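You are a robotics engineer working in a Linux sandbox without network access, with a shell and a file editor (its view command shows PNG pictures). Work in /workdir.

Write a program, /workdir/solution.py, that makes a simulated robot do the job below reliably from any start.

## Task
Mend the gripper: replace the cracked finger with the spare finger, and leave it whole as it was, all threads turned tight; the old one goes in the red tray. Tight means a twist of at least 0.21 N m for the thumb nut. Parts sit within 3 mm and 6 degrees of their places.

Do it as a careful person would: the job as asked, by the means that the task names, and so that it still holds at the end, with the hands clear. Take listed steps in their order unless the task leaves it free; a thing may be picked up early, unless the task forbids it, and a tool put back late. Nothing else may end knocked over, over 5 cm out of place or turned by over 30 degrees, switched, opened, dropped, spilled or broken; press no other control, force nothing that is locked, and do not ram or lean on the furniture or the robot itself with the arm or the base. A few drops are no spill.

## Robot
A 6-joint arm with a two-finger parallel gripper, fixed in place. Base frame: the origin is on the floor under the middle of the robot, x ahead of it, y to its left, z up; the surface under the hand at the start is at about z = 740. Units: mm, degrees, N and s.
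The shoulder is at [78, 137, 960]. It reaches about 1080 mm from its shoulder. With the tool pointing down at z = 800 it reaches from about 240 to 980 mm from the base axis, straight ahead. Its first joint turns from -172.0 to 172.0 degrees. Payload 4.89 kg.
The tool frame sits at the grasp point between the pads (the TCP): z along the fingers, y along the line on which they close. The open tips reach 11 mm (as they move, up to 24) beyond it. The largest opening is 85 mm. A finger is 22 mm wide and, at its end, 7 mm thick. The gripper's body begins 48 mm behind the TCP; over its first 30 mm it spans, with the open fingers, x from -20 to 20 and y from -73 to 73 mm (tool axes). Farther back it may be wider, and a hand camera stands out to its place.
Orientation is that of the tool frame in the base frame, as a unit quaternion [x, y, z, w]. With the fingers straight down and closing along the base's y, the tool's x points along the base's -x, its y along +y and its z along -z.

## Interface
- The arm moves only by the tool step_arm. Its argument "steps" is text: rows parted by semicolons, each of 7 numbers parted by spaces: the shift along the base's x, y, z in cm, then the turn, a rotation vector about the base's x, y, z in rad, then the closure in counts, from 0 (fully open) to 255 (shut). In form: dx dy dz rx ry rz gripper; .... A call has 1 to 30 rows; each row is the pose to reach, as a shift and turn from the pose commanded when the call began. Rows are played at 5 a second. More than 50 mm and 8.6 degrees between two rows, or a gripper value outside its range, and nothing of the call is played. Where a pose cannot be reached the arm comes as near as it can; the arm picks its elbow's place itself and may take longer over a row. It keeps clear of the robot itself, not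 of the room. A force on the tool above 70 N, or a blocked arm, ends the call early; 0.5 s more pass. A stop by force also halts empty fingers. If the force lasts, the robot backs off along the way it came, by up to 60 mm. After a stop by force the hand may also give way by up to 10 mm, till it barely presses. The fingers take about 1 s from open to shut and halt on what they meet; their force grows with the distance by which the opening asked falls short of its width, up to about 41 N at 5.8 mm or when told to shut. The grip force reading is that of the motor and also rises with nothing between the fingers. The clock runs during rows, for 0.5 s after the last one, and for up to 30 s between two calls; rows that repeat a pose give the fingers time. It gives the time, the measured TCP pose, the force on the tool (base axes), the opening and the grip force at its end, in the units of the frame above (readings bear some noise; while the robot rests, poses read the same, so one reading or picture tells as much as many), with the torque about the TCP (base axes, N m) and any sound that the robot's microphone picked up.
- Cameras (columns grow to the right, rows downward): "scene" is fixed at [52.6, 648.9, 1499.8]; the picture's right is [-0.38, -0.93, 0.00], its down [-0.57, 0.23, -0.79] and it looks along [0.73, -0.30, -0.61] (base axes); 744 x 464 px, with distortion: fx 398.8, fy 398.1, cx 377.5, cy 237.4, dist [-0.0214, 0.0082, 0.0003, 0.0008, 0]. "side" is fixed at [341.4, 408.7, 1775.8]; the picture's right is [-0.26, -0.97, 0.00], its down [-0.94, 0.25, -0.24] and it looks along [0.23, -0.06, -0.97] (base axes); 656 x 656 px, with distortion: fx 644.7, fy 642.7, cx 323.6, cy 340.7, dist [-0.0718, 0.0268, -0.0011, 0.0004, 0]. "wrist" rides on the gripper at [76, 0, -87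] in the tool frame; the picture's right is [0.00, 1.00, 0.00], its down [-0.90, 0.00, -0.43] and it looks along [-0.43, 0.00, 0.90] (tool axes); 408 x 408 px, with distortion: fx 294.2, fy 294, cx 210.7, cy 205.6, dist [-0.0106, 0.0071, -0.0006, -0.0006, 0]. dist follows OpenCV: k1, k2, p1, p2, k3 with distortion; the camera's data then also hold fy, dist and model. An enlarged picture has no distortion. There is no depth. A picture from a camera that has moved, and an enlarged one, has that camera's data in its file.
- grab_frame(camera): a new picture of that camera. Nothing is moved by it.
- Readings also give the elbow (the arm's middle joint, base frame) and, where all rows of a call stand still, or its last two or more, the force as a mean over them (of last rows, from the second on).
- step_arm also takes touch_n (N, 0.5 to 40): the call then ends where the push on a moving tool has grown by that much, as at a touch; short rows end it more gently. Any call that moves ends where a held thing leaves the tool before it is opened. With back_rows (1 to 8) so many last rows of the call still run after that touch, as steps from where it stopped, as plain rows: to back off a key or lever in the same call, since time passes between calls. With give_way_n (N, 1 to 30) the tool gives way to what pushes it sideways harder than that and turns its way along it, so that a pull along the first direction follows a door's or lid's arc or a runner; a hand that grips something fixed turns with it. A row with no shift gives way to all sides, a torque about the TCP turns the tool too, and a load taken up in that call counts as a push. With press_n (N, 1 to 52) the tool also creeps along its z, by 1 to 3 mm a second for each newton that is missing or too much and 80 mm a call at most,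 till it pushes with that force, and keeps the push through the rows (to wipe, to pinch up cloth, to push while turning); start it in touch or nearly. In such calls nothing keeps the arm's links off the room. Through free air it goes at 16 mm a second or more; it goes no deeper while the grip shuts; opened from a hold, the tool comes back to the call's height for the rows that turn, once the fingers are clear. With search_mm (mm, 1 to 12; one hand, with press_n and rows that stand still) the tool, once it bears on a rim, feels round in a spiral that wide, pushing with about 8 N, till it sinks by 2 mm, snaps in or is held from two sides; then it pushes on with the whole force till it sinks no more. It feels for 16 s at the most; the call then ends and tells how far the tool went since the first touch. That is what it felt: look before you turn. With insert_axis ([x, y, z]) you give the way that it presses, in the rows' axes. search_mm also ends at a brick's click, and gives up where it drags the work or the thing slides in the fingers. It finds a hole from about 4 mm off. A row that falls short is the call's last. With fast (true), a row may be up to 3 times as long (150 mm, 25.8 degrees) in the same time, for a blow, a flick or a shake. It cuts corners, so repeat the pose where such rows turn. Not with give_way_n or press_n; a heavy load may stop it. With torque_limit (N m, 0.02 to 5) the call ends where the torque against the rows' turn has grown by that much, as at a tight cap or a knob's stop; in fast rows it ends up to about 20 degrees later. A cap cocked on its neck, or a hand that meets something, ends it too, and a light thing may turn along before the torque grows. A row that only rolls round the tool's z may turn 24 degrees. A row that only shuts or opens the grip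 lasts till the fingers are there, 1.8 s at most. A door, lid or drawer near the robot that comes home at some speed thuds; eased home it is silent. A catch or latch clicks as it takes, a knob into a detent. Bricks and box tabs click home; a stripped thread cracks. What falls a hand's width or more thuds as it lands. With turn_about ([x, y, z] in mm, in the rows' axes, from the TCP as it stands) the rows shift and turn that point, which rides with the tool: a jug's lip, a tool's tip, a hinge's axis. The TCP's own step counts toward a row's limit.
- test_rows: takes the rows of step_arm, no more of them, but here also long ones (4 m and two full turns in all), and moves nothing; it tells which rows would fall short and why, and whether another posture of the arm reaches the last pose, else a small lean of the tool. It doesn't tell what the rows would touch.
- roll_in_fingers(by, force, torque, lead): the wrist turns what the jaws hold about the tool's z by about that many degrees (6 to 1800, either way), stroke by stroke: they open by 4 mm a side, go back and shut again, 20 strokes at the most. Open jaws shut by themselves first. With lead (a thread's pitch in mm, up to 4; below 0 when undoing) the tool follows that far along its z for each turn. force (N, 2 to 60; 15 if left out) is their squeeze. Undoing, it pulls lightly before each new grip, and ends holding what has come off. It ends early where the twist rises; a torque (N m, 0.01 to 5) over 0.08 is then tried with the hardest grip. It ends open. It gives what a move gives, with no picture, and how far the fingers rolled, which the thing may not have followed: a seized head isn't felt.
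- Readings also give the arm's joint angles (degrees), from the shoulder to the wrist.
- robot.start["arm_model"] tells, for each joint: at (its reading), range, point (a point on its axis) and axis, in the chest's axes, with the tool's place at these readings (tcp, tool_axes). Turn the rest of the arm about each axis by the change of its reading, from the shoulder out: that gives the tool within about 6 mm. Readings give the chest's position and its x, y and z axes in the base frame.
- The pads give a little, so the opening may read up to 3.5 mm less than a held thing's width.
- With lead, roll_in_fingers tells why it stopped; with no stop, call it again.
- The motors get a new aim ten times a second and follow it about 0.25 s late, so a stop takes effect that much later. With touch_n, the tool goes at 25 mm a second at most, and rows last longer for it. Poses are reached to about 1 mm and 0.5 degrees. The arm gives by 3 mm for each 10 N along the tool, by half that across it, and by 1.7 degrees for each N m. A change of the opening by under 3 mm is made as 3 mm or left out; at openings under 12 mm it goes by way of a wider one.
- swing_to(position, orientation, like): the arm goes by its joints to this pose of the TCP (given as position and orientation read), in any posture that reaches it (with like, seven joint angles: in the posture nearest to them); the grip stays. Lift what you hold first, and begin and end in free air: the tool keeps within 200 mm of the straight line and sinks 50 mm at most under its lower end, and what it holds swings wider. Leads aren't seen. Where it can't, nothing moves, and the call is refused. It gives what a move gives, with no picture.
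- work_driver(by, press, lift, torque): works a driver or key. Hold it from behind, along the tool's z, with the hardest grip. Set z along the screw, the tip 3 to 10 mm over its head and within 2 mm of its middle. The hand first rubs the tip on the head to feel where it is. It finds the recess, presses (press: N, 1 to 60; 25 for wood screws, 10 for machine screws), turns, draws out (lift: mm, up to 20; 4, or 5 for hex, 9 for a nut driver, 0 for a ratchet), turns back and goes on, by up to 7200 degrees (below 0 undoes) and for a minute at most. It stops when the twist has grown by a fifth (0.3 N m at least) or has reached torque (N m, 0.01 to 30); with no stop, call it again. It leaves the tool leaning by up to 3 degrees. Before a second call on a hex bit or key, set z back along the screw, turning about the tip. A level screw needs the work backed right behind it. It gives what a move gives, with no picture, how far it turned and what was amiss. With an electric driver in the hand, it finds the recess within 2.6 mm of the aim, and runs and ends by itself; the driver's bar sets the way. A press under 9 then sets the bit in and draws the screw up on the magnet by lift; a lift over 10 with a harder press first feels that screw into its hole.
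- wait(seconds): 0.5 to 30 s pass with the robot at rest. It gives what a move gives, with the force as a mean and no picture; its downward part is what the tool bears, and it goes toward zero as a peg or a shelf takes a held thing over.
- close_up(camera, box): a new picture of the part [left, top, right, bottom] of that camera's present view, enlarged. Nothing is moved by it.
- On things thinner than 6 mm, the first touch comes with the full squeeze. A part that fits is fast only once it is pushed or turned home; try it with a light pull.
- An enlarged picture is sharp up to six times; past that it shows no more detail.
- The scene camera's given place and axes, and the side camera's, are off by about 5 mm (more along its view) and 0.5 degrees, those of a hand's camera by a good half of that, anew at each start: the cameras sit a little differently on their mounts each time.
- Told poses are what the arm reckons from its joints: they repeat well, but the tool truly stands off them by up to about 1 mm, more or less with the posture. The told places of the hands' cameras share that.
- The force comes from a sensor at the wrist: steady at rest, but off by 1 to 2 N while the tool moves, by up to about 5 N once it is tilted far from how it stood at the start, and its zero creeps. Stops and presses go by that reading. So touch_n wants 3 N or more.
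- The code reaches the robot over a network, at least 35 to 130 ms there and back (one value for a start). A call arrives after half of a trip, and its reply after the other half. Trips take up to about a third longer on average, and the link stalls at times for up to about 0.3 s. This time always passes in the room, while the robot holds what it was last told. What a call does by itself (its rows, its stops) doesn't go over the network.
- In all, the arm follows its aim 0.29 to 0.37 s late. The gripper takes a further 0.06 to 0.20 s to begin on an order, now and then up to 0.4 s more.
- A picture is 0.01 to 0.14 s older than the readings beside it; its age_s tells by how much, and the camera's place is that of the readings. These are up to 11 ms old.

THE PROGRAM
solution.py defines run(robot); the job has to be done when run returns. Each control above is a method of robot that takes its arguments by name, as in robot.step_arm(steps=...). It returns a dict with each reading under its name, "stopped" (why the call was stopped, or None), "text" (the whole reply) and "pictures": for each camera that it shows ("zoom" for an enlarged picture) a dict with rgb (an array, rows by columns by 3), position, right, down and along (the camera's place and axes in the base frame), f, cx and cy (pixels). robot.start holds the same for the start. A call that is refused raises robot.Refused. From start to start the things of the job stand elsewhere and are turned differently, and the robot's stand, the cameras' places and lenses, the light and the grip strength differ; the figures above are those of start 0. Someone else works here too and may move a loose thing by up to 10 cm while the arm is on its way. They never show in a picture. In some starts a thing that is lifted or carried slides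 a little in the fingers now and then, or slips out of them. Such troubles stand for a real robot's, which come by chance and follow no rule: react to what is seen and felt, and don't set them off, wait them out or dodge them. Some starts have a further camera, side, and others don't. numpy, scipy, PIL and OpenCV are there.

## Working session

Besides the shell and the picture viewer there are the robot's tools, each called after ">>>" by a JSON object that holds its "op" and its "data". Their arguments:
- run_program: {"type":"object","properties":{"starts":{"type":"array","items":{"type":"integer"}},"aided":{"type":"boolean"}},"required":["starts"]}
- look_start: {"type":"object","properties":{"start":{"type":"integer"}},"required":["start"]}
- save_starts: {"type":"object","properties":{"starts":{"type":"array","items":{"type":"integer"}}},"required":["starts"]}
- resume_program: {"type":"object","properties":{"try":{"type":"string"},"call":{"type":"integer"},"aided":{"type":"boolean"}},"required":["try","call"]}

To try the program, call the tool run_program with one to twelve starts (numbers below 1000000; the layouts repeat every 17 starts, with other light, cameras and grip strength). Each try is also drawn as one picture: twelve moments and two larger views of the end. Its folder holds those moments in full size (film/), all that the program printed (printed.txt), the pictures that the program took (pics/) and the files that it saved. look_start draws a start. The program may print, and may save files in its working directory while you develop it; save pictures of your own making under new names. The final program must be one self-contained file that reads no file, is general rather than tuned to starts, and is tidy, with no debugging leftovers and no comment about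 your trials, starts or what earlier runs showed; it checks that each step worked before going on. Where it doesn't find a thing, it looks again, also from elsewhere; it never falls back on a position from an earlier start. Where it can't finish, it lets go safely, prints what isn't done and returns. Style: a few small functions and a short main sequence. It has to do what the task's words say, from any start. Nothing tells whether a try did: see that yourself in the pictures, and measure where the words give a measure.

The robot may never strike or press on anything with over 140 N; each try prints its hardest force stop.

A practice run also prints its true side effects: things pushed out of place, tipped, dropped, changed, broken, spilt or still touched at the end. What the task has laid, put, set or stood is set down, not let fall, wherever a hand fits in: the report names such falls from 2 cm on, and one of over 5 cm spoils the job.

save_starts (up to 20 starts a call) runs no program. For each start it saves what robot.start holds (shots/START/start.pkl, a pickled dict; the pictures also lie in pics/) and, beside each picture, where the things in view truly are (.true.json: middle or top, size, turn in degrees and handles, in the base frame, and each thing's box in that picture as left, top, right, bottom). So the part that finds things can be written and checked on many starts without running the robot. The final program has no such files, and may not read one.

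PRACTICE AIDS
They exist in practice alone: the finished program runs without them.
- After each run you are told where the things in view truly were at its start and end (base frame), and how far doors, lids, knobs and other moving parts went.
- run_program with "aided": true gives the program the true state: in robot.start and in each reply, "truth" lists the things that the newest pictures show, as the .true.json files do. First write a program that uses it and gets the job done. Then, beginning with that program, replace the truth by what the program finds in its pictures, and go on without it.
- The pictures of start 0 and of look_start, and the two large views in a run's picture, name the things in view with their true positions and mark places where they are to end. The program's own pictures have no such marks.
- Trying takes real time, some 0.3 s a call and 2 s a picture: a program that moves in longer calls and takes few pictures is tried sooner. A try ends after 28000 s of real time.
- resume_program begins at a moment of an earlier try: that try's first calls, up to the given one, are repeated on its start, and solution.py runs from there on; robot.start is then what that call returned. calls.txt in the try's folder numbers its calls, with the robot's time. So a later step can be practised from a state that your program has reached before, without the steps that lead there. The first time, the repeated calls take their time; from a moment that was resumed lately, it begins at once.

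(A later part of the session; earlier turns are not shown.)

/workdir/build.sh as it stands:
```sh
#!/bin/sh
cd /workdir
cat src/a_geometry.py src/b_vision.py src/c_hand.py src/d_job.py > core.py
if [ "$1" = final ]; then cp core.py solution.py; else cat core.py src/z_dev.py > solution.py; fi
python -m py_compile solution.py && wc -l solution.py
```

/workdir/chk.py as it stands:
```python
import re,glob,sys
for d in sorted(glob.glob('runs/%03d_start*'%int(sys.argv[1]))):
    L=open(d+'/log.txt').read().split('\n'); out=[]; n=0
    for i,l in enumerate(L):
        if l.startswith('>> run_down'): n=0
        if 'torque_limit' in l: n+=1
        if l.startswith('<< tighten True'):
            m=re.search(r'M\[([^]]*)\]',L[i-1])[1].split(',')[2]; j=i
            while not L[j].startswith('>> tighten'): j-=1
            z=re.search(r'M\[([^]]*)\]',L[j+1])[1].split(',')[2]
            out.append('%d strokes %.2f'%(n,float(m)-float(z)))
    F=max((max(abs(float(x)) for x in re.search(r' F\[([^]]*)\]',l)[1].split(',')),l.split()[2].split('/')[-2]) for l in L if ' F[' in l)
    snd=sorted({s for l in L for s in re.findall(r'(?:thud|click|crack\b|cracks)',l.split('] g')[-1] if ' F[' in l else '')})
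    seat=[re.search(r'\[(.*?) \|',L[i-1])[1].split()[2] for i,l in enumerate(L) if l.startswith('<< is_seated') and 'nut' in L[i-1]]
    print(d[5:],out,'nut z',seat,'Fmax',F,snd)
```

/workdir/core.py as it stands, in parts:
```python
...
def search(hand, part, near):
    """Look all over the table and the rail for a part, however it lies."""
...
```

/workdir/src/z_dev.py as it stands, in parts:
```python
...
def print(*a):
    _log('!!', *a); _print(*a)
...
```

>>> {"op": "run_program", "data": {"starts": [20148,31149,42150,53151,64152,75153,86154,97155,108156,119157,230158,341159]}}

```text
start 20148: the program ran to its end; ended at 1030 s after 375 calls; force stops 0; side effects: none; picture: runs/038_start20148/film.png
truly, at the start (base frame, mm): blue finger middle [640.0, 580.0, 820.0], turned -90.0 degrees; blue finger middle [640.0, 515.0, 820.0], turned -90.0 degrees; blue finger middle [640.0, 450.0, 820.0], turned -90.0 degrees; spare finger middle [569.0, 235.0, 772.0], turned -98.0 degrees; blue finger middle [640.0, 320.0, 820.0], turned -90.0 degrees; keeper plate middle [640.0, 450.0, 809.0], turned -90.0 degrees; thumb nut middle [640.0, 628.0, 815.0], turned -90.0 degrees; thumb nut middle [640.0, 272.0, 815.0], turned -90.0 degrees; cracked finger middle [640.0, 385.0, 820.0], turned -90.0 degrees; red tray top [610.0, 722.0, 744.0], turned 87.0 degrees; green tray middle [569.0, 235.0, 750.0], turned -98.0 degrees
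truly, at the end (base frame, mm): blue finger middle [640.0, 580.0, 820.0], turned -90.0 degrees; blue finger middle [640.0, 515.0, 820.0], turned -90.0 degrees; blue finger middle [640.0, 450.0, 820.0], turned -90.0 degrees; spare finger middle [640.0, 385.0, 820.0], turned -90.0 degrees; blue finger middle [640.0, 320.0, 820.0], turned -90.0 degrees; keeper plate middle [640.0, 451.0, 809.0], turned -90.0 degrees; thumb nut middle [640.0, 628.0, 815.0], turned -94.0 degrees; thumb nut middle [640.0, 272.0, 815.0], turned -90.0 degrees; cracked finger middle [610.0, 720.0, 772.0], turned -93.0 degrees; red tray top [610.0, 722.0, 744.0], turned 87.0 degrees; green tray middle [569.0, 235.0, 750.0], turned -98.0 degrees; leaflet middle [857.0, 457.0, 873.0], turned -96.0 degrees
The gripper is mended.
calls 375 sim 1030.1 real 1389

start 31149: the program ran to its end; ended at 1077 s after 380 calls; force stops 0; side effects: none; picture: runs/038_start31149/film.png
truly, at the start (base frame, mm): blue finger middle [740.0, 530.0, 820.0], turned -90.0 degrees; blue finger middle [740.0, 465.0, 820.0], turned -90.0 degrees; blue finger middle [740.0, 400.0, 820.0], turned -90.0 degrees; spare finger middle [666.0, 113.0, 772.0], turned -85.0 degrees; blue finger middle [740.0, 270.0, 820.0], turned -90.0 degrees; keeper plate middle [740.0, 400.0, 809.0], turned -90.0 degrees; thumb nut middle [740.0, 578.0, 815.0], turned -90.0 degrees; thumb nut middle [740.0, 222.0, 815.0], turned -90.0 degrees; cracked finger middle [740.0, 335.0, 820.0], turned -90.0 degrees; red tray top [765.0, 635.0, 744.0], turned 156.0 degrees
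truly, at the end (base frame, mm): blue finger middle [740.0, 530.0, 820.0], turned -90.0 degrees; blue finger middle [740.0, 465.0, 820.0], turned -90.0 degrees; blue finger middle [740.0, 400.0, 820.0], turned -90.0 degrees; spare finger middle [740.0, 335.0, 820.0], turned -90.0 degrees; blue finger middle [740.0, 270.0, 820.0], turned -90.0 degrees; keeper plate middle [740.0, 400.0, 809.0], turned -90.0 degrees; thumb nut middle [740.0, 578.0, 815.0], turned -94.0 degrees; thumb nut middle [740.0, 222.0, 815.0], turned -91.0 degrees; cracked finger middle [758.0, 639.0, 772.0], turned 64.0 degrees; red tray top [765.0, 635.0, 744.0], turned 156.0 degrees; green tray middle [666.0, 113.0, 750.0], turned -85.0 degrees; leaflet middle [1004.0, 413.0, 873.0], turned -81.0 degrees
The gripper is mended.
calls 380 sim 1076.9 real 1392

start 42150: the program ran to its end; ended at 1117 s after 413 calls; force stops 0; side effects: none; picture: runs/038_start42150/film.png
truly, at the start (base frame, mm): blue finger middle [690.0, 580.0, 820.0], turned -90.0 degrees; blue finger middle [690.0, 515.0, 820.0], turned -90.0 degrees; blue finger middle [690.0, 450.0, 820.0], turned -90.0 degrees; spare finger middle [737.0, 142.0, 772.0], turned -119.0 degrees; blue finger middle [690.0, 320.0, 820.0], turned -90.0 degrees; keeper plate middle [690.0, 450.0, 809.0], turned -90.0 degrees; thumb nut middle [690.0, 628.0, 815.0], turned -90.0 degrees; thumb nut middle [690.0, 272.0, 815.0], turned -90.0 degrees; cracked finger middle [690.0, 385.0, 820.0], turned -90.0 degrees; red tray top [587.0, 605.0, 744.0], turned -38.0 degrees
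truly, at the end (base frame, mm): blue finger middle [690.0, 580.0, 820.0], turned -90.0 degrees; blue finger middle [690.0, 515.0, 820.0], turned -90.0 degrees; blue finger middle [690.0, 450.0, 820.0], turned -90.0 degrees; spare finger middle [690.0, 385.0, 820.0], turned -90.0 degrees; blue finger middle [690.0, 320.0, 820.0], turned -89.0 degrees; keeper plate middle [690.0, 451.0, 809.0], turned -90.0 degrees; thumb nut middle [690.0, 628.0, 815.0], turned -88.0 degrees; thumb nut middle [690.0, 272.0, 815.0], turned -94.0 degrees; cracked finger middle [588.0, 605.0, 772.0], turned -98.0 degrees; red tray top [587.0, 605.0, 744.0], turned -38.0 degrees; green tray middle [737.0, 142.0, 750.0], turned -119.0 degrees; leaflet middle [948.0, 490.0, 873.0], turned -90.0 degrees; red tray middle [587.0, 605.0, 750.0], turned -38.0 degrees
Setback: the right thumb nut could not be gripped.
The gripper is mended.
calls 413 sim 1117.4 real 1477

start 53151: the program ran to its end; ended at 1008 s after 379 calls; force stops 0; side effects: none; picture: runs/038_start53151/film.png
truly, at the start (base frame, mm): blue finger middle [740.0, 480.0, 820.0], turned -90.0 degrees; blue finger middle [740.0, 415.0, 820.0], turned -90.0 degrees; blue finger middle [740.0, 350.0, 820.0], turned -90.0 degrees; spare finger middle [632.0, 45.0, 772.0], turned -84.0 degrees; blue finger middle [740.0, 220.0, 820.0], turned -90.0 degrees; keeper plate middle [740.0, 350.0, 809.0], turned -90.0 degrees; thumb nut middle [740.0, 528.0, 815.0], turned -90.0 degrees; thumb nut middle [740.0, 172.0, 815.0], turned -90.0 degrees; cracked finger middle [740.0, 285.0, 820.0], turned -90.0 degrees; red tray top [752.0, 564.0, 744.0], turned 124.0 degrees
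truly, at the end (base frame, mm): blue finger middle [740.0, 480.0, 820.0], turned -90.0 degrees; blue finger middle [740.0, 415.0, 820.0], turned -90.0 degrees; blue finger middle [740.0, 350.0, 820.0], turned -90.0 degrees; spare finger middle [740.0, 285.0, 820.0], turned -90.0 degrees; blue finger middle [740.0, 220.0, 820.0], turned -90.0 degrees; keeper plate middle [740.0, 351.0, 809.0], turned -90.0 degrees; thumb nut middle [740.0, 528.0, 815.0], turned -90.0 degrees; thumb nut middle [740.0, 172.0, 815.0], turned -91.0 degrees; cracked finger middle [750.0, 583.0, 772.0], turned 95.0 degrees; red tray top [752.0, 564.0, 744.0], turned 124.0 degrees; green tray middle [632.0, 45.0, 750.0], turned -84.0 degrees; leaflet middle [1020.0, 329.0, 873.0], turned -90.0 degrees
The gripper is mended.
calls 379 sim 1007.5 real 1385

start 64152: the program ran to its end; ended at 1030 s after 374 calls; force stops 0; side effects: none; picture: runs/038_start64152/film.png
truly, at the start (base frame, mm): blue finger middle [640.0, 380.0, 820.0], turned -90.0 degrees; blue finger middle [640.0, 315.0, 820.0], turned -90.0 degrees; blue finger middle [640.0, 250.0, 820.0], turned -90.0 degrees; spare finger middle [770.0, -58.0, 772.0], turned -61.0 degrees; blue finger middle [640.0, 120.0, 820.0], turned -90.0 degrees; keeper plate middle [640.0, 250.0, 809.0], turned -90.0 degrees; thumb nut middle [640.0, 428.0, 815.0], turned -90.0 degrees; thumb nut middle [640.0, 72.0, 815.0], turned -90.0 degrees; cracked finger middle [640.0, 185.0, 820.0], turned -90.0 degrees; red tray top [602.0, 467.0, 744.0], turned 67.0 degrees
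truly, at the end (base frame, mm): blue finger middle [640.0, 380.0, 820.0], turned -90.0 degrees; blue finger middle [640.0, 315.0, 820.0], turned -90.0 degrees; blue finger middle [640.0, 250.0, 820.0], turned -90.0 degrees; spare finger middle [640.0, 185.0, 820.0], turned -90.0 degrees; blue finger middle [640.0, 120.0, 820.0], turned -90.0 degrees; keeper plate middle [641.0, 250.0, 809.0], turned -90.0 degrees; thumb nut middle [640.0, 428.0, 815.0], turned -91.0 degrees; thumb nut middle [640.0, 72.0, 815.0], turned -87.0 degrees; cracked finger middle [586.0, 473.0, 772.0], turned -23.0 degrees; red tray top [602.0, 467.0, 744.0], turned 67.0 degrees; green tray middle [770.0, -58.0, 750.0], turned -61.0 degrees; leaflet middle [858.0, 322.0, 873.0], turned -91.0 degrees
The gripper is mended.
calls 374 sim 1030.2 real 1420

start 75153: the program ran to its end; ended at 1050 s after 376 calls; force stops 0; side effects: none; picture: runs/038_start75153/film.png
truly, at the start (base frame, mm): blue finger middle [380.0, -640.0, 820.0], turned 180.0 degrees; blue finger middle [315.0, -640.0, 820.0], turned 180.0 degrees; blue finger middle [250.0, -640.0, 820.0], turned 180.0 degrees; spare finger middle [48.0, -515.0, 772.0], turned -149.0 degrees; blue finger middle [120.0, -640.0, 820.0], turned 180.0 degrees; keeper plate middle [250.0, -640.0, 809.0], turned 180.0 degrees; thumb nut middle [428.0, -640.0, 815.0], turned -180.0 degrees; thumb nut middle [72.0, -640.0, 815.0], turned -180.0 degrees; cracked finger middle [185.0, -640.0, 820.0], turned 180.0 degrees; red tray top [464.0, -625.0, 744.0], turned 144.0 degrees; red tray middle [464.0, -625.0, 750.0], turned 144.0 degrees; green tray middle [48.0, -515.0, 750.0], turned -149.0 degrees
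truly, at the end (base frame, mm): blue finger middle [380.0, -640.0, 820.0], turned 180.0 degrees; blue finger middle [315.0, -640.0, 820.0], turned 180.0 degrees; blue finger middle [250.0, -640.0, 820.0], turned 180.0 degrees; spare finger middle [185.0, -640.0, 820.0], turned -180.0 degrees; blue finger middle [120.0, -640.0, 820.0], turned 180.0 degrees; keeper plate middle [250.0, -640.0, 809.0], turned -180.0 degrees; thumb nut middle [428.0, -640.0, 815.0], turned 173.0 degrees; thumb nut middle [72.0, -640.0, 815.0], turned 180.0 degrees; cracked finger middle [489.0, -633.0, 772.0], turned -7.0 degrees; red tray top [464.0, -625.0, 744.0], turned 144.0 degrees; green tray middle [48.0, -515.0, 750.0], turned -149.0 degrees; leaflet middle [225.0, -916.0, 873.0], turned -170.0 degrees
The gripper is mended.
calls 376 sim 1050.0 real 1431

start 86154: the program ran to its end; ended at 1013 s after 383 calls; force stops 0; side effects: none; picture: runs/038_start86154/film.png
truly, at the start (base frame, mm): blue finger middle [640.0, 430.0, 820.0], turned -90.0 degrees; blue finger middle [640.0, 365.0, 820.0], turned -90.0 degrees; blue finger middle [640.0, 300.0, 820.0], turned -90.0 degrees; spare finger middle [525.0, 65.0, 772.0], turned -88.0 degrees; blue finger middle [640.0, 170.0, 820.0], turned -90.0 degrees; keeper plate middle [640.0, 300.0, 809.0], turned -90.0 degrees; thumb nut middle [640.0, 478.0, 815.0], turned -90.0 degrees; thumb nut middle [640.0, 122.0, 815.0], turned -90.0 degrees; cracked finger middle [640.0, 235.0, 820.0], turned -90.0 degrees; red tray top [674.0, 495.0, 744.0], turned 31.0 degrees
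truly, at the end (base frame, mm): blue finger middle [640.0, 430.0, 820.0], turned -90.0 degrees; blue finger middle [640.0, 365.0, 820.0], turned -90.0 degrees; blue finger middle [640.0, 300.0, 820.0], turned -90.0 degrees; spare finger middle [640.0, 235.0, 820.0], turned -90.0 degrees; blue finger middle [640.0, 170.0, 820.0], turned -90.0 degrees; keeper plate middle [640.0, 300.0, 809.0], turned -90.0 degrees; thumb nut middle [640.0, 478.0, 815.0], turned -91.0 degrees; thumb nut middle [640.0, 122.0, 815.0], turned -87.0 degrees; cracked finger middle [692.0, 495.0, 772.0], turned -179.0 degrees; red tray top [674.0, 495.0, 744.0], turned 31.0 degrees; green tray middle [525.0, 65.0, 750.0], turned -88.0 degrees; leaflet middle [931.0, 297.0, 873.0], turned -87.0 degrees; red tray middle [674.0, 495.0, 750.0], turned 31.0 degrees
The gripper is mended.
calls 383 sim 1012.9 real 1349

start 97155: the program ran to its end; ended at 1120 s after 415 calls; force stops 0; side effects: none; picture: runs/038_start97155/film.png
truly, at the start (base frame, mm): blue finger middle [640.0, 480.0, 820.0], turned -90.0 degrees; blue finger middle [640.0, 415.0, 820.0], turned -90.0 degrees; blue finger middle [640.0, 350.0, 820.0], turned -90.0 degrees; spare finger middle [589.0, 42.0, 772.0], turned -125.0 degrees; blue finger middle [640.0, 220.0, 820.0], turned -90.0 degrees; keeper plate middle [640.0, 350.0, 809.0], turned -90.0 degrees; thumb nut middle [640.0, 528.0, 815.0], turned -90.0 degrees; thumb nut middle [640.0, 172.0, 815.0], turned -90.0 degrees; cracked finger middle [640.0, 285.0, 820.0], turned -90.0 degrees; red tray top [636.0, 627.0, 744.0], turned -152.0 degrees
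truly, at the end (base frame, mm): blue finger middle [640.0, 480.0, 820.0], turned -90.0 degrees; blue finger middle [640.0, 415.0, 820.0], turned -90.0 degrees; blue finger middle [640.0, 350.0, 820.0], turned -90.0 degrees; spare finger middle [640.0, 285.0, 820.0], turned -90.0 degrees; blue finger middle [640.0, 220.0, 820.0], turned -90.0 degrees; keeper plate middle [640.0, 350.0, 809.0], turned -90.0 degrees; thumb nut middle [640.0, 528.0, 815.0], turned -94.0 degrees; thumb nut middle [640.0, 172.0, 815.0], turned -91.0 degrees; cracked finger middle [636.0, 629.0, 772.0], turned -92.0 degrees; red tray top [636.0, 627.0, 744.0], turned -152.0 degrees; green tray middle [589.0, 42.0, 750.0], turned -125.0 degrees; leaflet middle [831.0, 328.0, 873.0], turned -90.0 degrees
Setback: the right thumb nut could not be gripped.
The gripper is mended.
calls 415 sim 1119.9 real 1488

start 108156: the program ran to its end; ended at 1111 s after 403 calls; force stops 0; side effects: none; picture: runs/038_start108156/film.png
truly, at the start (base frame, mm): blue finger middle [640.0, 430.0, 820.0], turned -90.0 degrees; blue finger middle [640.0, 365.0, 820.0], turned -90.0 degrees; blue finger middle [640.0, 300.0, 820.0], turned -90.0 degrees; spare finger middle [538.0, 41.0, 772.0], turned -111.0 degrees; blue finger middle [640.0, 170.0, 820.0], turned -90.0 degrees; keeper plate middle [640.0, 300.0, 809.0], turned -90.0 degrees; thumb nut middle [640.0, 478.0, 815.0], turned -90.0 degrees; thumb nut middle [640.0, 122.0, 815.0], turned -90.0 degrees; cracked finger middle [640.0, 235.0, 820.0], turned -90.0 degrees; red tray top [672.0, 547.0, 744.0], turned -106.0 degrees; green tray middle [538.0, 41.0, 750.0], turned -111.0 degrees; red tray middle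 [672.0, 547.0, 750.0], turned -106.0 degrees
truly, at the end (base frame, mm): blue finger middle [640.0, 430.0, 820.0], turned -90.0 degrees; blue finger middle [640.0, 365.0, 820.0], turned -90.0 degrees; blue finger middle [640.0, 300.0, 820.0], turned -90.0 degrees; spare finger middle [640.0, 235.0, 820.0], turned -90.0 degrees; blue finger middle [640.0, 170.0, 820.0], turned -90.0 degrees; keeper plate middle [640.0, 300.0, 809.0], turned -90.0 degrees; thumb nut middle [640.0, 478.0, 815.0], turned -90.0 degrees; thumb nut middle [640.0, 122.0, 815.0], turned -87.0 degrees; cracked finger middle [672.0, 548.0, 772.0], turned -75.0 degrees; red tray top [672.0, 547.0, 744.0], turned -105.0 degrees; green tray middle [538.0, 41.0, 750.0], turned -111.0 degrees; leaflet middle [908.0, 313.0, 873.0], turned -80.0 degrees
Setback: the right thumb nut could not be gripped.
The gripper is mended.
calls 403 sim 1110.7 real 1410

start 119157: the program ran to its end; ended at 1047 s after 374 calls; force stops 0; side effects: none; picture: runs/038_start119157/film.png
truly, at the start (base frame, mm): blue finger middle [640.0, 480.0, 820.0], turned -90.0 degrees; blue finger middle [640.0, 415.0, 820.0], turned -90.0 degrees; blue finger middle [640.0, 350.0, 820.0], turned -90.0 degrees; spare finger middle [750.0, 72.0, 772.0], turned -123.0 degrees; blue finger middle [640.0, 220.0, 820.0], turned -90.0 degrees; keeper plate middle [640.0, 350.0, 809.0], turned -90.0 degrees; thumb nut middle [640.0, 528.0, 815.0], turned -90.0 degrees; thumb nut middle [640.0, 172.0, 815.0], turned -90.0 degrees; cracked finger middle [640.0, 285.0, 820.0], turned -90.0 degrees; red tray top [545.0, 543.0, 744.0], turned 94.0 degrees; green tray middle [750.0, 72.0, 750.0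], turned -123.0 degrees
truly, at the end (base frame, mm): blue finger middle [640.0, 480.0, 820.0], turned -90.0 degrees; blue finger middle [640.0, 415.0, 820.0], turned -90.0 degrees; blue finger middle [640.0, 350.0, 820.0], turned -90.0 degrees; spare finger middle [640.0, 285.0, 820.0], turned -90.0 degrees; blue finger middle [640.0, 220.0, 820.0], turned -90.0 degrees; keeper plate middle [640.0, 350.0, 809.0], turned -90.0 degrees; thumb nut middle [640.0, 528.0, 815.0], turned -90.0 degrees; thumb nut middle [640.0, 172.0, 815.0], turned -87.0 degrees; cracked finger middle [546.0, 544.0, 772.0], turned -86.0 degrees; red tray top [545.0, 543.0, 744.0], turned 94.0 degrees; green tray middle [750.0, 72.0, 750.0], turned -123.0 degrees; leaflet middle [866.0, 441.0, 873.0], turned -90.0 degrees
The gripper is mended.
calls 374 sim 1046.9 real 1407

start 230158: the program ran to its end; ended at 1045 s after 373 calls; force stops 0; side effects: none; picture: runs/038_start230158/film.png
truly, at the start (base frame, mm): blue finger middle [740.0, 480.0, 820.0], turned -90.0 degrees; blue finger middle [740.0, 415.0, 820.0], turned -90.0 degrees; blue finger middle [740.0, 350.0, 820.0], turned -90.0 degrees; spare finger middle [675.0, 125.0, 772.0], turned -52.0 degrees; blue finger middle [740.0, 220.0, 820.0], turned -90.0 degrees; keeper plate middle [740.0, 350.0, 809.0], turned -90.0 degrees; thumb nut middle [740.0, 528.0, 815.0], turned -90.0 degrees; thumb nut middle [740.0, 172.0, 815.0], turned -90.0 degrees; cracked finger middle [740.0, 285.0, 820.0], turned -90.0 degrees; red tray top [663.0, 571.0, 744.0], turned 88.0 degrees
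truly, at the end (base frame, mm): blue finger middle [740.0, 480.0, 820.0], turned -90.0 degrees; blue finger middle [740.0, 415.0, 820.0], turned -90.0 degrees; blue finger middle [740.0, 350.0, 820.0], turned -90.0 degrees; spare finger middle [740.0, 285.0, 820.0], turned -90.0 degrees; blue finger middle [740.0, 220.0, 820.0], turned -90.0 degrees; keeper plate middle [740.0, 351.0, 809.0], turned -90.0 degrees; thumb nut middle [740.0, 528.0, 815.0], turned -90.0 degrees; thumb nut middle [740.0, 172.0, 815.0], turned -87.0 degrees; cracked finger middle [664.0, 572.0, 772.0], turned -92.0 degrees; red tray top [663.0, 571.0, 744.0], turned 88.0 degrees; green tray middle [675.0, 125.0, 750.0], turned -52.0 degrees; leaflet middle [998.0, 336.0, 873.0], turned -89.0 degrees
The gripper is mended.
calls 373 sim 1044.8 real 1425

start 341159: the program ran to its end; ended at 1062 s after 381 calls; force stops 0; side effects: none; picture: runs/038_start341159/film.png
truly, at the start (base frame, mm): blue finger middle [640.0, 580.0, 820.0], turned -90.0 degrees; blue finger middle [640.0, 515.0, 820.0], turned -90.0 degrees; blue finger middle [640.0, 450.0, 820.0], turned -90.0 degrees; spare finger middle [569.0, 235.0, 772.0], turned -98.0 degrees; blue finger middle [640.0, 320.0, 820.0], turned -90.0 degrees; keeper plate middle [640.0, 450.0, 809.0], turned -90.0 degrees; thumb nut middle [640.0, 628.0, 815.0], turned -90.0 degrees; thumb nut middle [640.0, 272.0, 815.0], turned -90.0 degrees; cracked finger middle [640.0, 385.0, 820.0], turned -90.0 degrees; red tray top [610.0, 722.0, 744.0], turned 87.0 degrees; green tray middle [569.0, 235.0, 750.0], turned -98.0 degrees
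truly, at the end (base frame, mm): blue finger middle [640.0, 580.0, 820.0], turned -90.0 degrees; blue finger middle [640.0, 515.0, 820.0], turned -90.0 degrees; blue finger middle [640.0, 450.0, 820.0], turned -90.0 degrees; spare finger middle [640.0, 385.0, 820.0], turned -90.0 degrees; blue finger middle [640.0, 320.0, 820.0], turned -90.0 degrees; keeper plate middle [640.0, 451.0, 809.0], turned -90.0 degrees; thumb nut middle [640.0, 628.0, 815.0], turned -87.0 degrees; thumb nut middle [640.0, 272.0, 815.0], turned -87.0 degrees; cracked finger middle [610.0, 721.0, 772.0], turned -93.0 degrees; red tray top [610.0, 722.0, 744.0], turned 87.0 degrees; green tray middle [569.0, 235.0, 750.0], turned -98.0 degrees; leaflet middle [857.0, 457.0, 873.0], turned -96.0 degrees
The gripper is mended.
calls 381 sim 1061.7 real 1434
```

```bash
cd /workdir && python chk.py 38 | cut -c1-130; python - <<'E'
import glob,re
for f in sorted(glob.glob('runs/0*/log.txt')):
    if int(f[5:8]) not in (29,35,36,37,38): continue
    L=open(f).read().split('\n')
    for i,l in enumerate(L):
        if l.startswith('!! Setback'):
            g=[x for x in L[:i] if x.startswith('>> grasp')][-1]; s=[x for x in L[i:] if x.startswith(('<< search','>> grasp'))][0]
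            print(f[5:-8],l[12:],'| at',re.search(r"'\[(\S+ \S+ \S+)",g).group(1),'| last',[x for x in L[:i] if ' F[' in x][-1].split('[')[1].split('|')[0],'|',s[:75])
E
```

```text
038_start108156 ['19 strokes 0.42', '19 strokes 0.43'] nut z ['66.16', '65.89'] Fmax (10.4, 'unscrew') []
038_start119157 ['19 strokes 0.48', '19 strokes 0.37'] nut z ['66.04', '66.23'] Fmax (9.9, 'unscrew') []
038_start20148 ['19 strokes 0.42', '19 strokes 0.42'] nut z ['65.77', '65.87'] Fmax (9.4, 'unscrew') []
038_start230158 ['19 strokes 0.43', '19 strokes 0.38'] nut z ['66.13', '65.96'] Fmax (12.4, 'unscrew') []
038_start31149 ['19 strokes 0.41', '19 strokes 0.42'] nut z ['66.31', '66.20'] Fmax (10.6, 'unscrew') []
038_start341159 ['19 strokes 0.38', '19 strokes 0.38'] nut z ['65.93', '66.07'] Fmax (10.2, 'unscrew') []
038_start42150 ['19 strokes 0.37', '19 strokes 0.54'] nut z ['65.85', '65.85'] Fmax (11.4, 'unscrew') []
038_start53151 ['19 strokes 0.65', '19 strokes 0.45'] nut z ['66.21', '65.97'] Fmax (9.3, 'unscrew') []
038_start64152 ['19 strokes 0.39', '19 strokes 0.39'] nut z ['65.66', '65.73'] Fmax (11.6, 'unscrew') []
038_start75153 ['19 strokes 0.54', '19 strokes 0.41'] nut z ['65.76', '65.89'] Fmax (8.9, 'unscrew') []
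038_start86154 ['19 strokes 0.43', '19 strokes 0.38'] nut z ['66.03', '65.90'] Fmax (9.6, 'unscrew') []
038_start97155 ['19 strokes 0.46', '19 strokes 0.41'] nut z ['66.15', '66.03'] Fmax (9.3, 'unscrew') []
029_start107 the spare finger did not get to its place. | at 286.70 -73.78 3.98 | last 65.60 0.81 107.80  | << search [52.94 -106.95 13.93 | yaw 40.54 zx 40.14 zy -48.83]
029_start107 the left thumb nut could not be gripped. | at -108.91 -165.40 -0.13 | last -109.43 -165.47 71.10  | << search [-47.56 -139.48 -0.12 | yaw -124.66 zx -0.04 zy -0.16]
029_start110 the left thumb nut did not get to its place. | at -109.72 -165.31 0.02 | last -178.63 -55.15 106.10  | << search [-173.30 -80.23 -0.28 | yaw 160.09 zx -0.25 zy -0.57]
029_start110 the right thumb nut could not be gripped. | at 110.19 -165.61 -0.06 | last 110.45 -166.11 71.70  | << search [59.11 -163.57 0.00 | yaw 45.67 zx -0.38 zy -0.11]
029_start112 the right thumb nut did not get to its place. | at 108.79 -165.99 -0.12 | last 124.95 -143.86 54.00  | << search [159.59 -168.14 17.29 | yaw -52.61 zx -0.01 zy 0.15]
029_start112 the right thumb nut did not get to its place. | at -0.25 -149.98 0.05 | last 177.77 -55.27 103.00  | << search [177.48 -123.69 5.95 | yaw -104.95 zx -2.36 zy -47.09]
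029_start113 the right thumb nut did not get to its place. | at 107.20 -166.43 -0.29 | last 174.95 -74.97 72.60  | << search [137.98 -72.75 -0.51 | yaw -17.87 zx -0.04 zy -0.22]
035_start117 the left thumb nut could not be gripped. | at -109.96 -166.64 -0.25 | last -109.86 -166.24 71.00  | << search [-13.53 -143.70 0.51 | yaw 91.87 zx -0.18 zy -0.00]
035_start124 the keeper plate did not get to its place. | at 0.00 0.00 62.00 | last 0.05 -259.90 51.90  | << search [0.32 -234.99 -0.88 | yaw -179.91 zx 0.01 zy 0.49]
035_start124 the cracked finger did not get to its place. | at 65.00 0.00 52.00 | last 9.92 -70.01 87.70  | << search [26.93 -80.61 4.03 | yaw 122.14 zx 6.51 zy -10.53]
035_start124 the right thumb nut could not be gripped. | at 110.53 -165.91 -0.09 | last 110.38 -166.04 71.30  | << search [44.30 -206.25 -0.36 | yaw -179.02 zx 0.02 zy -0.08]
036_start126 the cracked finger is not in the red tray. | at 65.00 0.00 52.00 | last -155.78 -100.45 149.70  | >> grasp ['cracked finger', '[-155.19 -103.14 -0.08 | yaw 173.16 zx 0.04 zy
036_start130 the left thumb nut did not get to its place. | at -110.78 -166.28 -0.30 | last -146.81 -114.00 60.40  | << search [-139.43 -144.42 -0.75 | yaw 87.07 zx -0.12 zy -0.10]
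036_start132 the left thumb nut could not be gripped. | at -109.34 -165.84 -0.18 | last -109.98 -165.54 71.20  | << search [-102.83 -254.67 0.43 | yaw -127.96 zx -1.56 zy 0.40]
036_start135 the keeper plate did not get to its place. | at 0.04 -260.77 -0.19 | last -0.37 -174.51 57.30  | << search [0.51 -222.44 -1.03 | yaw 179.76 zx -0.12 zy 1.00]
036_start135 the keeper plate did not get to its place. | at 1.09 -259.94 -0.16 | last 0.44 -185.10 55.90  | << search [0.48 -236.25 -1.43 | yaw -179.68 zx -0.12 zy 0.98]
036_start135 the right thumb nut did not get to its place. | at 110.65 -166.40 -0.22 | last 161.64 -92.92 56.00  | << search [134.06 -113.44 14.24 | yaw -130.70 zx -46.32 zy 43.68]
037_start139 the right thumb nut could not be gripped. | at 110.15 -166.31 -0.34 | last 109.90 -166.56 70.90  | << search [134.33 -248.42 -1.17 | yaw 114.82 zx -0.08 zy -0.14]
037_start140 the cracked finger did not get to its place. | at 65.00 0.00 52.00 | last -10.90 -76.87 80.60  | << search [-1.23 -81.37 -0.32 | yaw -4.77 zx 0.08 zy -0.07]
037_start145 the left thumb nut could not be gripped. | at -110.20 -165.41 -0.31 | last -110.15 -165.69 71.50  | << search [-141.72 -242.09 -0.49 | yaw 145.78 zx -0.34 zy -0.17]
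037_start146 the left thumb nut could not be gripped. | at -110.47 -166.20 -0.33 | last -110.60 -166.95 70.90  | << search [-55.94 -116.56 0.27 | yaw 74.61 zx -0.23 zy 0.67]
037_start147 the keeper plate did not get to its place. | at 0.00 0.00 62.00 | last 0.55 -40.95 144.50  | << search [0.18 -0.42 61.03 | yaw -179.69 zx -0.18 zy -0.85]
038_start108156 the right thumb nut could not be gripped. | at 109.57 -166.27 -0.25 | last 109.37 -166.51 71.10  | << search [136.04 -105.69 -0.43 | yaw -51.96 zx 0.04 zy -0.07]
038_start42150 the right thumb nut could not be gripped. | at 109.67 -166.67 -0.11 | last 109.43 -166.62 71.70  | << search [97.65 -105.04 -1.38 | yaw 90.94 zx -0.03 zy 0.02]
038_start97155 the right thumb nut could not be gripped. | at 110.50 -165.85 -0.24 | last 110.71 -165.77 70.60  | << search [183.08 -233.15 0.07 | yaw 101.82 zx -0.15 zy -0.14]
```

```bash
cd /workdir && for s in 53151 75153 42150; do grep -B3 -A12 ">> tighten" runs/038_start$s/log.txt | grep -E "tighten|run_down" | cut -c1-210 | sed -E 's/\[[-0-9.]+ [-0-9.]+ ([0-9.]+) \| (yaw [-0-9.]+)[^]]*\]/z\1 \2/' ; echo; done; cat chk.py
```

```text
280 t795 screw_on/run_down/move r15 {'torque_limit': 0.12} z93.90 yaw 123.94 F[-4.8, -1.4, -0.6] M[0.04, 0.0, 0.03] w29.4 g42  
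281 t799 screw_on/run_down/move r9  z94.30 yaw -123.71 F[1.8, 2.4, -0.1] M[-0.02, 0.01, 0.02] w28.8 g41  
282 t803 screw_on/run_down/move r15 {'torque_limit': 0.12} z93.90 yaw 132.31 F[3.7, 0.7, 0.0] M[-0.13, 0.12, -0.18] w27.6 g36 STOP stopped in row 15: the torque grew by the amo
>> tighten ['z93.80 yaw 180.00'] real 1102
283 t804 run_down/tighten/move r2  z93.90 yaw 132.82 F[-0.1, 0.1, -0.1] M[0.0, -0.01, -0.01] w40.0 g0  
284 t808 run_down/tighten/move r9  z93.40 yaw -123.24 F[-0.6, -1.5, 0.5] M[0.08, 0.19, -0.02] w29.4 g42  
285 t809 run_down/tighten/move r2  z93.40 yaw -126.83 F[-0.5, -0.2, 0.3] M[-0.05, 0.11, 0.17] w29.4 g42  
286 t810 run_down/tighten/move r2  z93.40 yaw -130.96 F[1.1, 0.5, -0.7] M[-0.07, 0.09, 0.12] w29.1 g41  
287 t811 run_down/tighten/move r2  z93.50 yaw -135.38 F[0.6, 0.6, -0.7] M[-0.13, 0.1, -0.02] w28.8 g38  
288 t812 run_down/tighten/move r2  z93.50 yaw -139.38 F[0.4, 0.0, -0.8] M[0.03, 0.07, -0.07] w27.9 g36  
289 t813 run_down/tighten/move r2  z93.50 yaw -142.97 F[0.4, -0.3, -1.2] M[0.15, 0.06, 0.26] w27.9 g35  
290 t814 run_down/tighten/move r2  z93.50 yaw -146.86 F[0.3, 0.1, -0.8] M[0.23, -0.18, 0.21] w27.6 g34  
291 t815 run_down/tighten/move r2  z93.40 yaw -150.66 F[1.6, 0.2, -0.7] M[-0.14, 0.37, 0.31] w27.6 g35  
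292 t816 run_down/tighten/move r2  z93.40 yaw -154.83 F[-0.3, -0.7, 0.0] M[0.25, -0.32, 0.28] w27.6 g42  
293 t818 run_down/tighten/move r2  z93.30 yaw -158.23 F[2.3, 0.8, -0.4] M[-0.04, 0.22, 0.64] w27.6 g43  
<< tighten True
357 t973 screw_on/run_down/move r15 {'torque_limit': 0.12} z93.80 yaw 123.83 F[0.7, 1.2, 2.6] M[-0.11, 0.06, 0.04] w27.9 g35  
358 t977 screw_on/run_down/move r9  z93.50 yaw -124.07 F[0.8, 0.3, -0.6] M[-0.02, 0.12, 0.0] w30.1 g42  
359 t980 screw_on/run_down/move r15 {'torque_limit': 0.12} z93.20 yaw 143.75 F[0.4, 1.0, 0.2] M[-0.14, 0.08, -0.17] w30.1 g42 STOP stopped in row 14: the torque grew by the amount
>> tighten ['z93.80 yaw 180.00'] real 1349
360 t982 run_down/tighten/move r2  z93.20 yaw 143.91 F[0.6, 0.0, -0.9] M[0.02, 0.09, 0.0] w39.7 g0  
361 t985 run_down/tighten/move r9  z93.90 yaw -123.71 F[0.2, 1.5, 0.8] M[0.24, -0.16, -0.04] w30.1 g44  
362 t986 run_down/tighten/move r2  z93.80 yaw -127.44 F[0.1, 0.7, -0.7] M[0.2, -0.19, 0.2] w30.1 g43  
363 t987 run_down/tighten/move r2  z93.80 yaw -131.10 F[1.9, 1.1, -1.0] M[-0.04, -0.08, 0.31] w30.1 g44  
364 t988 run_down/tighten/move r2  z93.80 yaw -135.28 F[-0.6, 0.2, 0.8] M[-0.1, 0.2, 0.25] w30.1 g44  
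365 t989 run_down/tighten/move r2  z93.80 yaw -139.38 F[1.2, 0.2, -0.6] M[0.16, -0.01, 0.21] w29.4 g44  
366 t990 run_down/tighten/move r2  z93.70 yaw -143.38 F[-0.5, 0.3, -0.5] M[0.11, -0.11, 0.11] w29.4 g42  
367 t991 run_down/tighten/move r2  z93.70 yaw -147.63 F[-1.4, 0.2, 0.9] M[0.0, -0.01, 0.04] w28.8 g40  
368 t992 run_down/tighten/move r2  z93.70 yaw -151.74 F[0.5, 0.2, -0.5] M[0.14, -0.06, -0.11] w28.5 g38  
369 t994 run_down/tighten/move r2  z93.80 yaw -155.34 F[-1.4, -0.2, 1.5] M[0.03, 0.09, 0.28] w27.6 g35  
370 t994 run_down/tighten/move r2  z93.70 yaw -158.90 F[-2.0, 0.1, 0.7] M[-0.04, -0.05, 0.45] w27.6 g36  
<< tighten True

280 t827 screw_on/run_down/move r14 {'torque_limit': 0.12} z93.70 yaw 124.04 F[-2.3, -2.0, 2.5] M[-0.05, -0.07, 0.05] w27.9 g31  
281 t831 screw_on/run_down/move r9  z93.80 yaw -123.96 F[-2.2, 1.9, 0.9] M[-0.02, 0.02, 0.01] w30.0 g37  
282 t834 screw_on/run_down/move r14 {'torque_limit': 0.12} z93.20 yaw 148.67 F[0.4, -1.1, 1.3] M[0.1, -0.03, -0.1] w30.0 g37 STOP stopped in row 13: the torque grew by the amou
>> tighten ['z93.80 yaw 180.00'] real 1150
283 t836 run_down/tighten/move r2  z93.30 yaw 149.03 F[0.6, -0.8, -0.1] M[0.11, 0.04, 0.01] w39.7 g0  
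284 t839 run_down/tighten/move r8  z94.40 yaw -123.29 F[1.1, -0.7, 0.5] M[-0.02, -0.03, 0.02] w30.0 g37  
285 t840 run_down/tighten/move r2  z94.40 yaw -127.03 F[0.2, 0.6, 1.4] M[0.0, -0.01, 0.14] w30.0 g37  
286 t842 run_down/tighten/move r2  z94.30 yaw -130.98 F[0.6, 0.1, 0.6] M[0.07, 0.08, 0.15] w30.0 g38  
287 t843 run_down/tighten/move r2  z94.10 yaw -135.09 F[-0.3, -0.1, 0.3] M[-0.04, -0.09, 0.09] w29.6 g37  
288 t844 run_down/tighten/move r2  z93.80 yaw -139.51 F[-0.1, -0.3, 0.6] M[0.02, -0.07, 0.01] w29.2 g35  
289 t845 run_down/tighten/move r2  z93.40 yaw -143.28 F[0.4, -0.7, 0.6] M[0.09, 0.0, -0.03] w28.3 g33  
290 t846 run_down/tighten/move r2  z93.30 yaw -147.24 F[-0.1, 1.0, 0.6] M[-0.08, -0.11, 0.12] w27.9 g31  
291 t848 run_down/tighten/move r2  z93.30 yaw -151.05 F[-0.8, 1.7, 0.4] M[-0.18, -0.18, 0.2] w27.5 g31  
292 t849 run_down/tighten/move r2  z93.40 yaw -154.94 F[0.7, -2.1, 0.0] M[0.27, 0.13, 0.28] w27.5 g31  
293 t851 run_down/tighten/move r2  z93.40 yaw -158.92 F[-0.8, 1.3, 0.1] M[0.01, 0.01, 0.25] w27.5 g31  
294 t853 run_down/tighten/move r2  z93.50 yaw -162.99 F[0.3, -2.7, -2.7] M[0.48, -0.01, 0.27] w27.9 g30  
354 t1012 screw_on/run_down/move r15 {'torque_limit': 0.12} z94.30 yaw 123.79 F[0.2, -0.7, 3.3] M[0.01, -0.01, 0.02] w27.5 g31  
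355 t1015 screw_on/run_down/move r9  z94.20 yaw -124.06 F[0.4, -0.6, 0.8] M[0.05, 0.03, 0.01] w30.0 g37  
356 t1019 screw_on/run_down/move r15 {'torque_limit': 0.12} z93.70 yaw 146.02 F[-0.1, -1.3, 1.0] M[0.06, -0.05, -0.15] w30.0 g37 STOP stopped in row 13: the torque grew by the a
>> tighten ['z93.80 yaw 180.00'] real 1392
357 t1020 run_down/tighten/move r2  z93.80 yaw 146.75 F[0.3, -0.5, 0.2] M[0.07, 0.01, -0.01] w39.7 g0  
358 t1023 run_down/tighten/move r8  z94.00 yaw -123.39 F[1.4, -1.1, 0.4] M[0.0, 0.08, 0.08] w30.0 g38  
359 t1024 run_down/tighten/move r2  z94.00 yaw -126.78 F[0.4, -0.3, 0.6] M[0.03, 0.14, 0.19] w30.0 g37  
360 t1026 run_down/tighten/move r2  z93.80 yaw -130.98 F[0.0, -0.2, 0.6] M[0.07, -0.03, 0.2] w30.0 g38  
361 t1027 run_down/tighten/move r2  z93.40 yaw -135.09 F[0.0, 0.1, 0.3] M[0.02, -0.07, 0.11] w29.6 g37  
362 t1028 run_down/tighten/move r2  z93.00 yaw -139.30 F[0.0, -0.2, 0.9] M[0.03, -0.01, 0.1] w29.2 g36  
363 t1030 run_down/tighten/move r2  z93.00 yaw -143.28 F[-0.6, 0.3, 0.1] M[0.13, -0.03, -0.15] w28.8 g34  
364 t1032 run_down/tighten/move r2  z93.00 yaw -147.38 F[-0.2, 0.2, -1.3] M[0.04, -0.05, -0.07] w28.3 g32  
365 t1033 run_down/tighten/move r2  z93.10 yaw -150.82 F[0.5, -0.1, -1.8] M[-0.02, -0.06, 0.27] w27.5 g30  
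366 t1034 run_down/tighten/move r2  z93.20 yaw -154.60 F[0.3, 0.3, -0.4] M[-0.03, -0.02, 0.31] w27.5 g31  
367 t1035 run_down/tighten/move r2  z93.20 yaw -158.44 F[-0.7, -1.4, -2.3] M[0.24, 0.0, 0.4] w27.5 g31  
<< tighten True

289 t831 screw_on/run_down/move r15 {'torque_limit': 0.12} z93.40 yaw 124.14 F[-5.2, -2.2, 3.7] M[-0.1, -0.04, 0.04] w27.6 g32  
290 t836 screw_on/run_down/move r9  z93.70 yaw -123.76 F[-0.6, -0.4, 1.7] M[-0.19, 0.06, 0.03] w30.0 g40  
291 t839 screw_on/run_down/move r15 {'torque_limit': 0.12} z93.10 yaw 148.52 F[0.2, 0.5, 0.7] M[-0.07, -0.01, -0.11] w30.0 g39 STOP stopped in row 14: the torque grew by the am
>> tighten ['z93.80 yaw 180.00'] real 1149
292 t840 run_down/tighten/move r2  z93.10 yaw 148.52 F[-0.8, -0.3, 0.8] M[0.01, -0.11, 0.02] w39.6 g0  
293 t843 run_down/tighten/move r8  z93.90 yaw -123.66 F[0.6, 1.2, 1.0] M[-0.07, -0.04, 0.03] w30.0 g40  
294 t844 run_down/tighten/move r2  z93.90 yaw -127.61 F[-0.9, -1.1, 2.0] M[0.11, -0.07, 0.16] w30.0 g40  
295 t846 run_down/tighten/move r2  z93.70 yaw -131.78 F[-0.6, -0.5, 1.5] M[-0.08, 0.07, 0.16] w29.6 g40  
296 t847 run_down/tighten/move r2  z93.40 yaw -135.84 F[-0.1, -0.3, 1.1] M[0.01, 0.01, 0.06] w29.2 g38  
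297 t849 run_down/tighten/move r2  z92.80 yaw -140.10 F[-1.5, -1.4, 0.2] M[0.04, -0.08, -0.02] w28.8 g36  
298 t850 run_down/tighten/move r2  z92.60 yaw -143.90 F[-0.9, 0.5, -1.4] M[-0.19, 0.0, -0.09] w28.4 g34  
299 t851 run_down/tighten/move r2  z92.60 yaw -147.28 F[0.3, 0.3, -2.1] M[-0.05, 0.11, 0.17] w28.0 g32  
300 t852 run_down/tighten/move r2  z92.60 yaw -151.23 F[-2.2, 1.0, -0.5] M[0.05, -0.02, 0.26] w27.6 g32  
301 t853 run_down/tighten/move r2  z92.60 yaw -155.30 F[-1.5, -0.5, -0.6] M[-0.06, -0.06, 0.39] w27.6 g32  
<< tighten True
<< run_down True
390 t1081 screw_on/run_down/move r15 {'torque_limit': 0.12} z94.00 yaw 124.03 F[1.0, 0.3, 4.6] M[-0.01, 0.06, 0.04] w28.0 g33  
391 t1085 screw_on/run_down/move r9  z93.50 yaw -123.98 F[0.9, 2.6, 1.1] M[-0.07, -0.09, 0.0] w30.0 g39  
392 t1088 screw_on/run_down/move r15 {'torque_limit': 0.12} z92.80 yaw 145.90 F[-0.1, 0.3, 1.3] M[0.01, -0.09, -0.11] w30.0 g39 STOP stopped in row 14: the torque grew by the am
>> tighten ['z93.80 yaw 180.00'] real 1441
393 t1090 run_down/tighten/move r2  z92.80 yaw 146.31 F[-0.7, 0.2, 0.7] M[-0.04, -0.09, 0.01] w39.6 g0  
394 t1093 run_down/tighten/move r8  z94.20 yaw -123.51 F[-1.9, -1.1, 1.4] M[0.01, -0.05, 0.01] w30.0 g40  
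395 t1094 run_down/tighten/move r2  z94.20 yaw -127.39 F[-1.9, -0.3, 3.8] M[-0.04, -0.03, 0.12] w30.0 g40  
396 t1095 run_down/tighten/move r2  z94.20 yaw -131.37 F[-1.2, 0.0, 2.2] M[-0.01, -0.05, 0.16] w30.0 g40  
397 t1096 run_down/tighten/move r2  z94.20 yaw -135.44 F[-0.6, 0.8, 2.0] M[-0.16, 0.0, 0.12] w29.6 g40  
398 t1097 run_down/tighten/move r2  z94.20 yaw -139.44 F[0.8, 0.0, 1.2] M[-0.02, 0.13, 0.05] w29.2 g38  
399 t1098 run_down/tighten/move r2  z94.20 yaw -143.64 F[0.3, 0.4, 1.5] M[-0.01, 0.0, -0.03] w28.8 g36  
400 t1100 run_down/tighten/move r2  z94.20 yaw -147.53 F[-0.8, 0.3, 1.8] M[-0.18, 0.06, -0.06] w28.0 g34  
401 t1101 run_down/tighten/move r2  z94.20 yaw -151.07 F[-1.6, 0.0, 1.0] M[0.03, -0.18, 0.27] w27.6 g33  
402 t1102 run_down/tighten/move r2  z94.20 yaw -154.98 F[-1.7, -0.3, 3.5] M[-0.11, 0.09, 0.32] w27.6 g33  
403 t1103 run_down/tighten/move r2  z94.20 yaw -158.70 F[-0.2, -0.2, 2.1] M[-0.02, 0.23, 0.37] w27.6 g33  
404 t1104 run_down/tighten/move r2  z94.10 yaw -162.80 F[-2.3, -0.6, 3.6] M[0.03, -0.01, 0.55] w28.0 g34  

import re,glob,sys
for d in sorted(glob.glob('runs/%03d_start*'%int(sys.argv[1]))):
    L=open(d+'/log.txt').read().split('\n'); out=[]; n=0
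    for i,l in enumerate(L):
        if l.startswith('>> run_down'): n=0
        if 'torque_limit' in l: n+=1
        if l.startswith('<< tighten True'):
            m=re.search(r'M\[([^]]*)\]',L[i-1])[1].split(',')[2]; j=i
            while not L[j].startswith('>> tighten'): j-=1
            z=re.search(r'M\[([^]]*)\]',L[j+1])[1].split(',')[2]
            out.append('%d strokes %.2f'%(n,float(m)-float(z)))
    F=max((max(abs(float(x)) for x in re.search(r' F\[([^]]*)\]',l)[1].split(',')),l.split()[2].split('/')[-2]) for l in L if ' F[' in l)
    snd=sorted({s for l in L for s in re.findall(r'(?:thud|click|crack\b|cracks)',l.split('] g')[-1] if ' F[' in l else '')})
    seat=[re.search(r'\[(.*?) \|',L[i-1])[1].split()[2] for i,l in enumerate(L) if l.startswith('<< is_seated') and 'nut' in L[i-1]]
    print(d[5:],out,'nut z',seat,'Fmax',F,snd)
```

```bash
cd /workdir && ls *.py *.sh *.md 2>/dev/null | tr '\n' ' '; echo; grep -l "_after" *.py runs/*/solution.py | head; grep -l "def _after" runs/*/solution.py *.py; cat rs.sh; ls runs | awk -F_ '{print $1}' | uniq -c | tr '\n' ' '
```

```text
ana0.py ana1.py ana2.py ana3.py build.sh chk.py core.py e1.py e10.py e11.py e12.py e13.py e14.py e15.py e16.py e17.py e18.py e19.py e2.py e20.py e21.py e22.py e23.py e24.py e25.py e26.py e27.py e3.py e30.py e31.py e32.py e33.py e4.py e5.py e6.py e7.py e8.py e9.py ed1.py ed10.py ed11.py ed12.py ed13.py ed2.py ed3.py ed4.py ed5.py ed6.py ed7.py ed8.py ed9.py g1.py g2.py g3.py g4.py g5.py g6.py g7.py geo0.py gl.sh lg.sh lib0.py m1.py m2.py m3.py m4.py m5.py m6.py mk.py mont.py off.py p1.py p2.py refit.py rs.sh smoke.py sol_drop.py solution.py sub.py t1.py t2.py t3.py t4.py t5.py tl.sh vis.py x_drop.py x_drop2.py x_move.py x_move2.py x_tight.py 
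sol_drop.py
solution.py
x_tight.py
runs/016_start7/solution.py
runs/017_start0/solution.py
runs/017_start1/solution.py
runs/017_start11/solution.py
runs/017_start12/solution.py
runs/017_start13/solution.py
runs/017_start14/solution.py
runs/016_start7/solution.py
x_tight.py
#!/bin/sh
# rs.sh RUNDIR CALL LOST 'statements'
./build.sh && cat >> solution.py <<F
def _run(r):
    hand = _restore(r, '$1', $2, $3)
    $4
F
python -m py_compile solution.py
      1 002       1 003       1 004       1 005       1 006       1 007       1 008       1 011       3 012       8 013       6 014       6 015       1 016      10 017       1 018       6 019       1 020       1 021       8 022       7 023       8 024       1 025       8 026       6 027       6 028      12 029       8 030       8 031       8 032       8 033       1 034      12 035      12 036      12 037      12 038 
```

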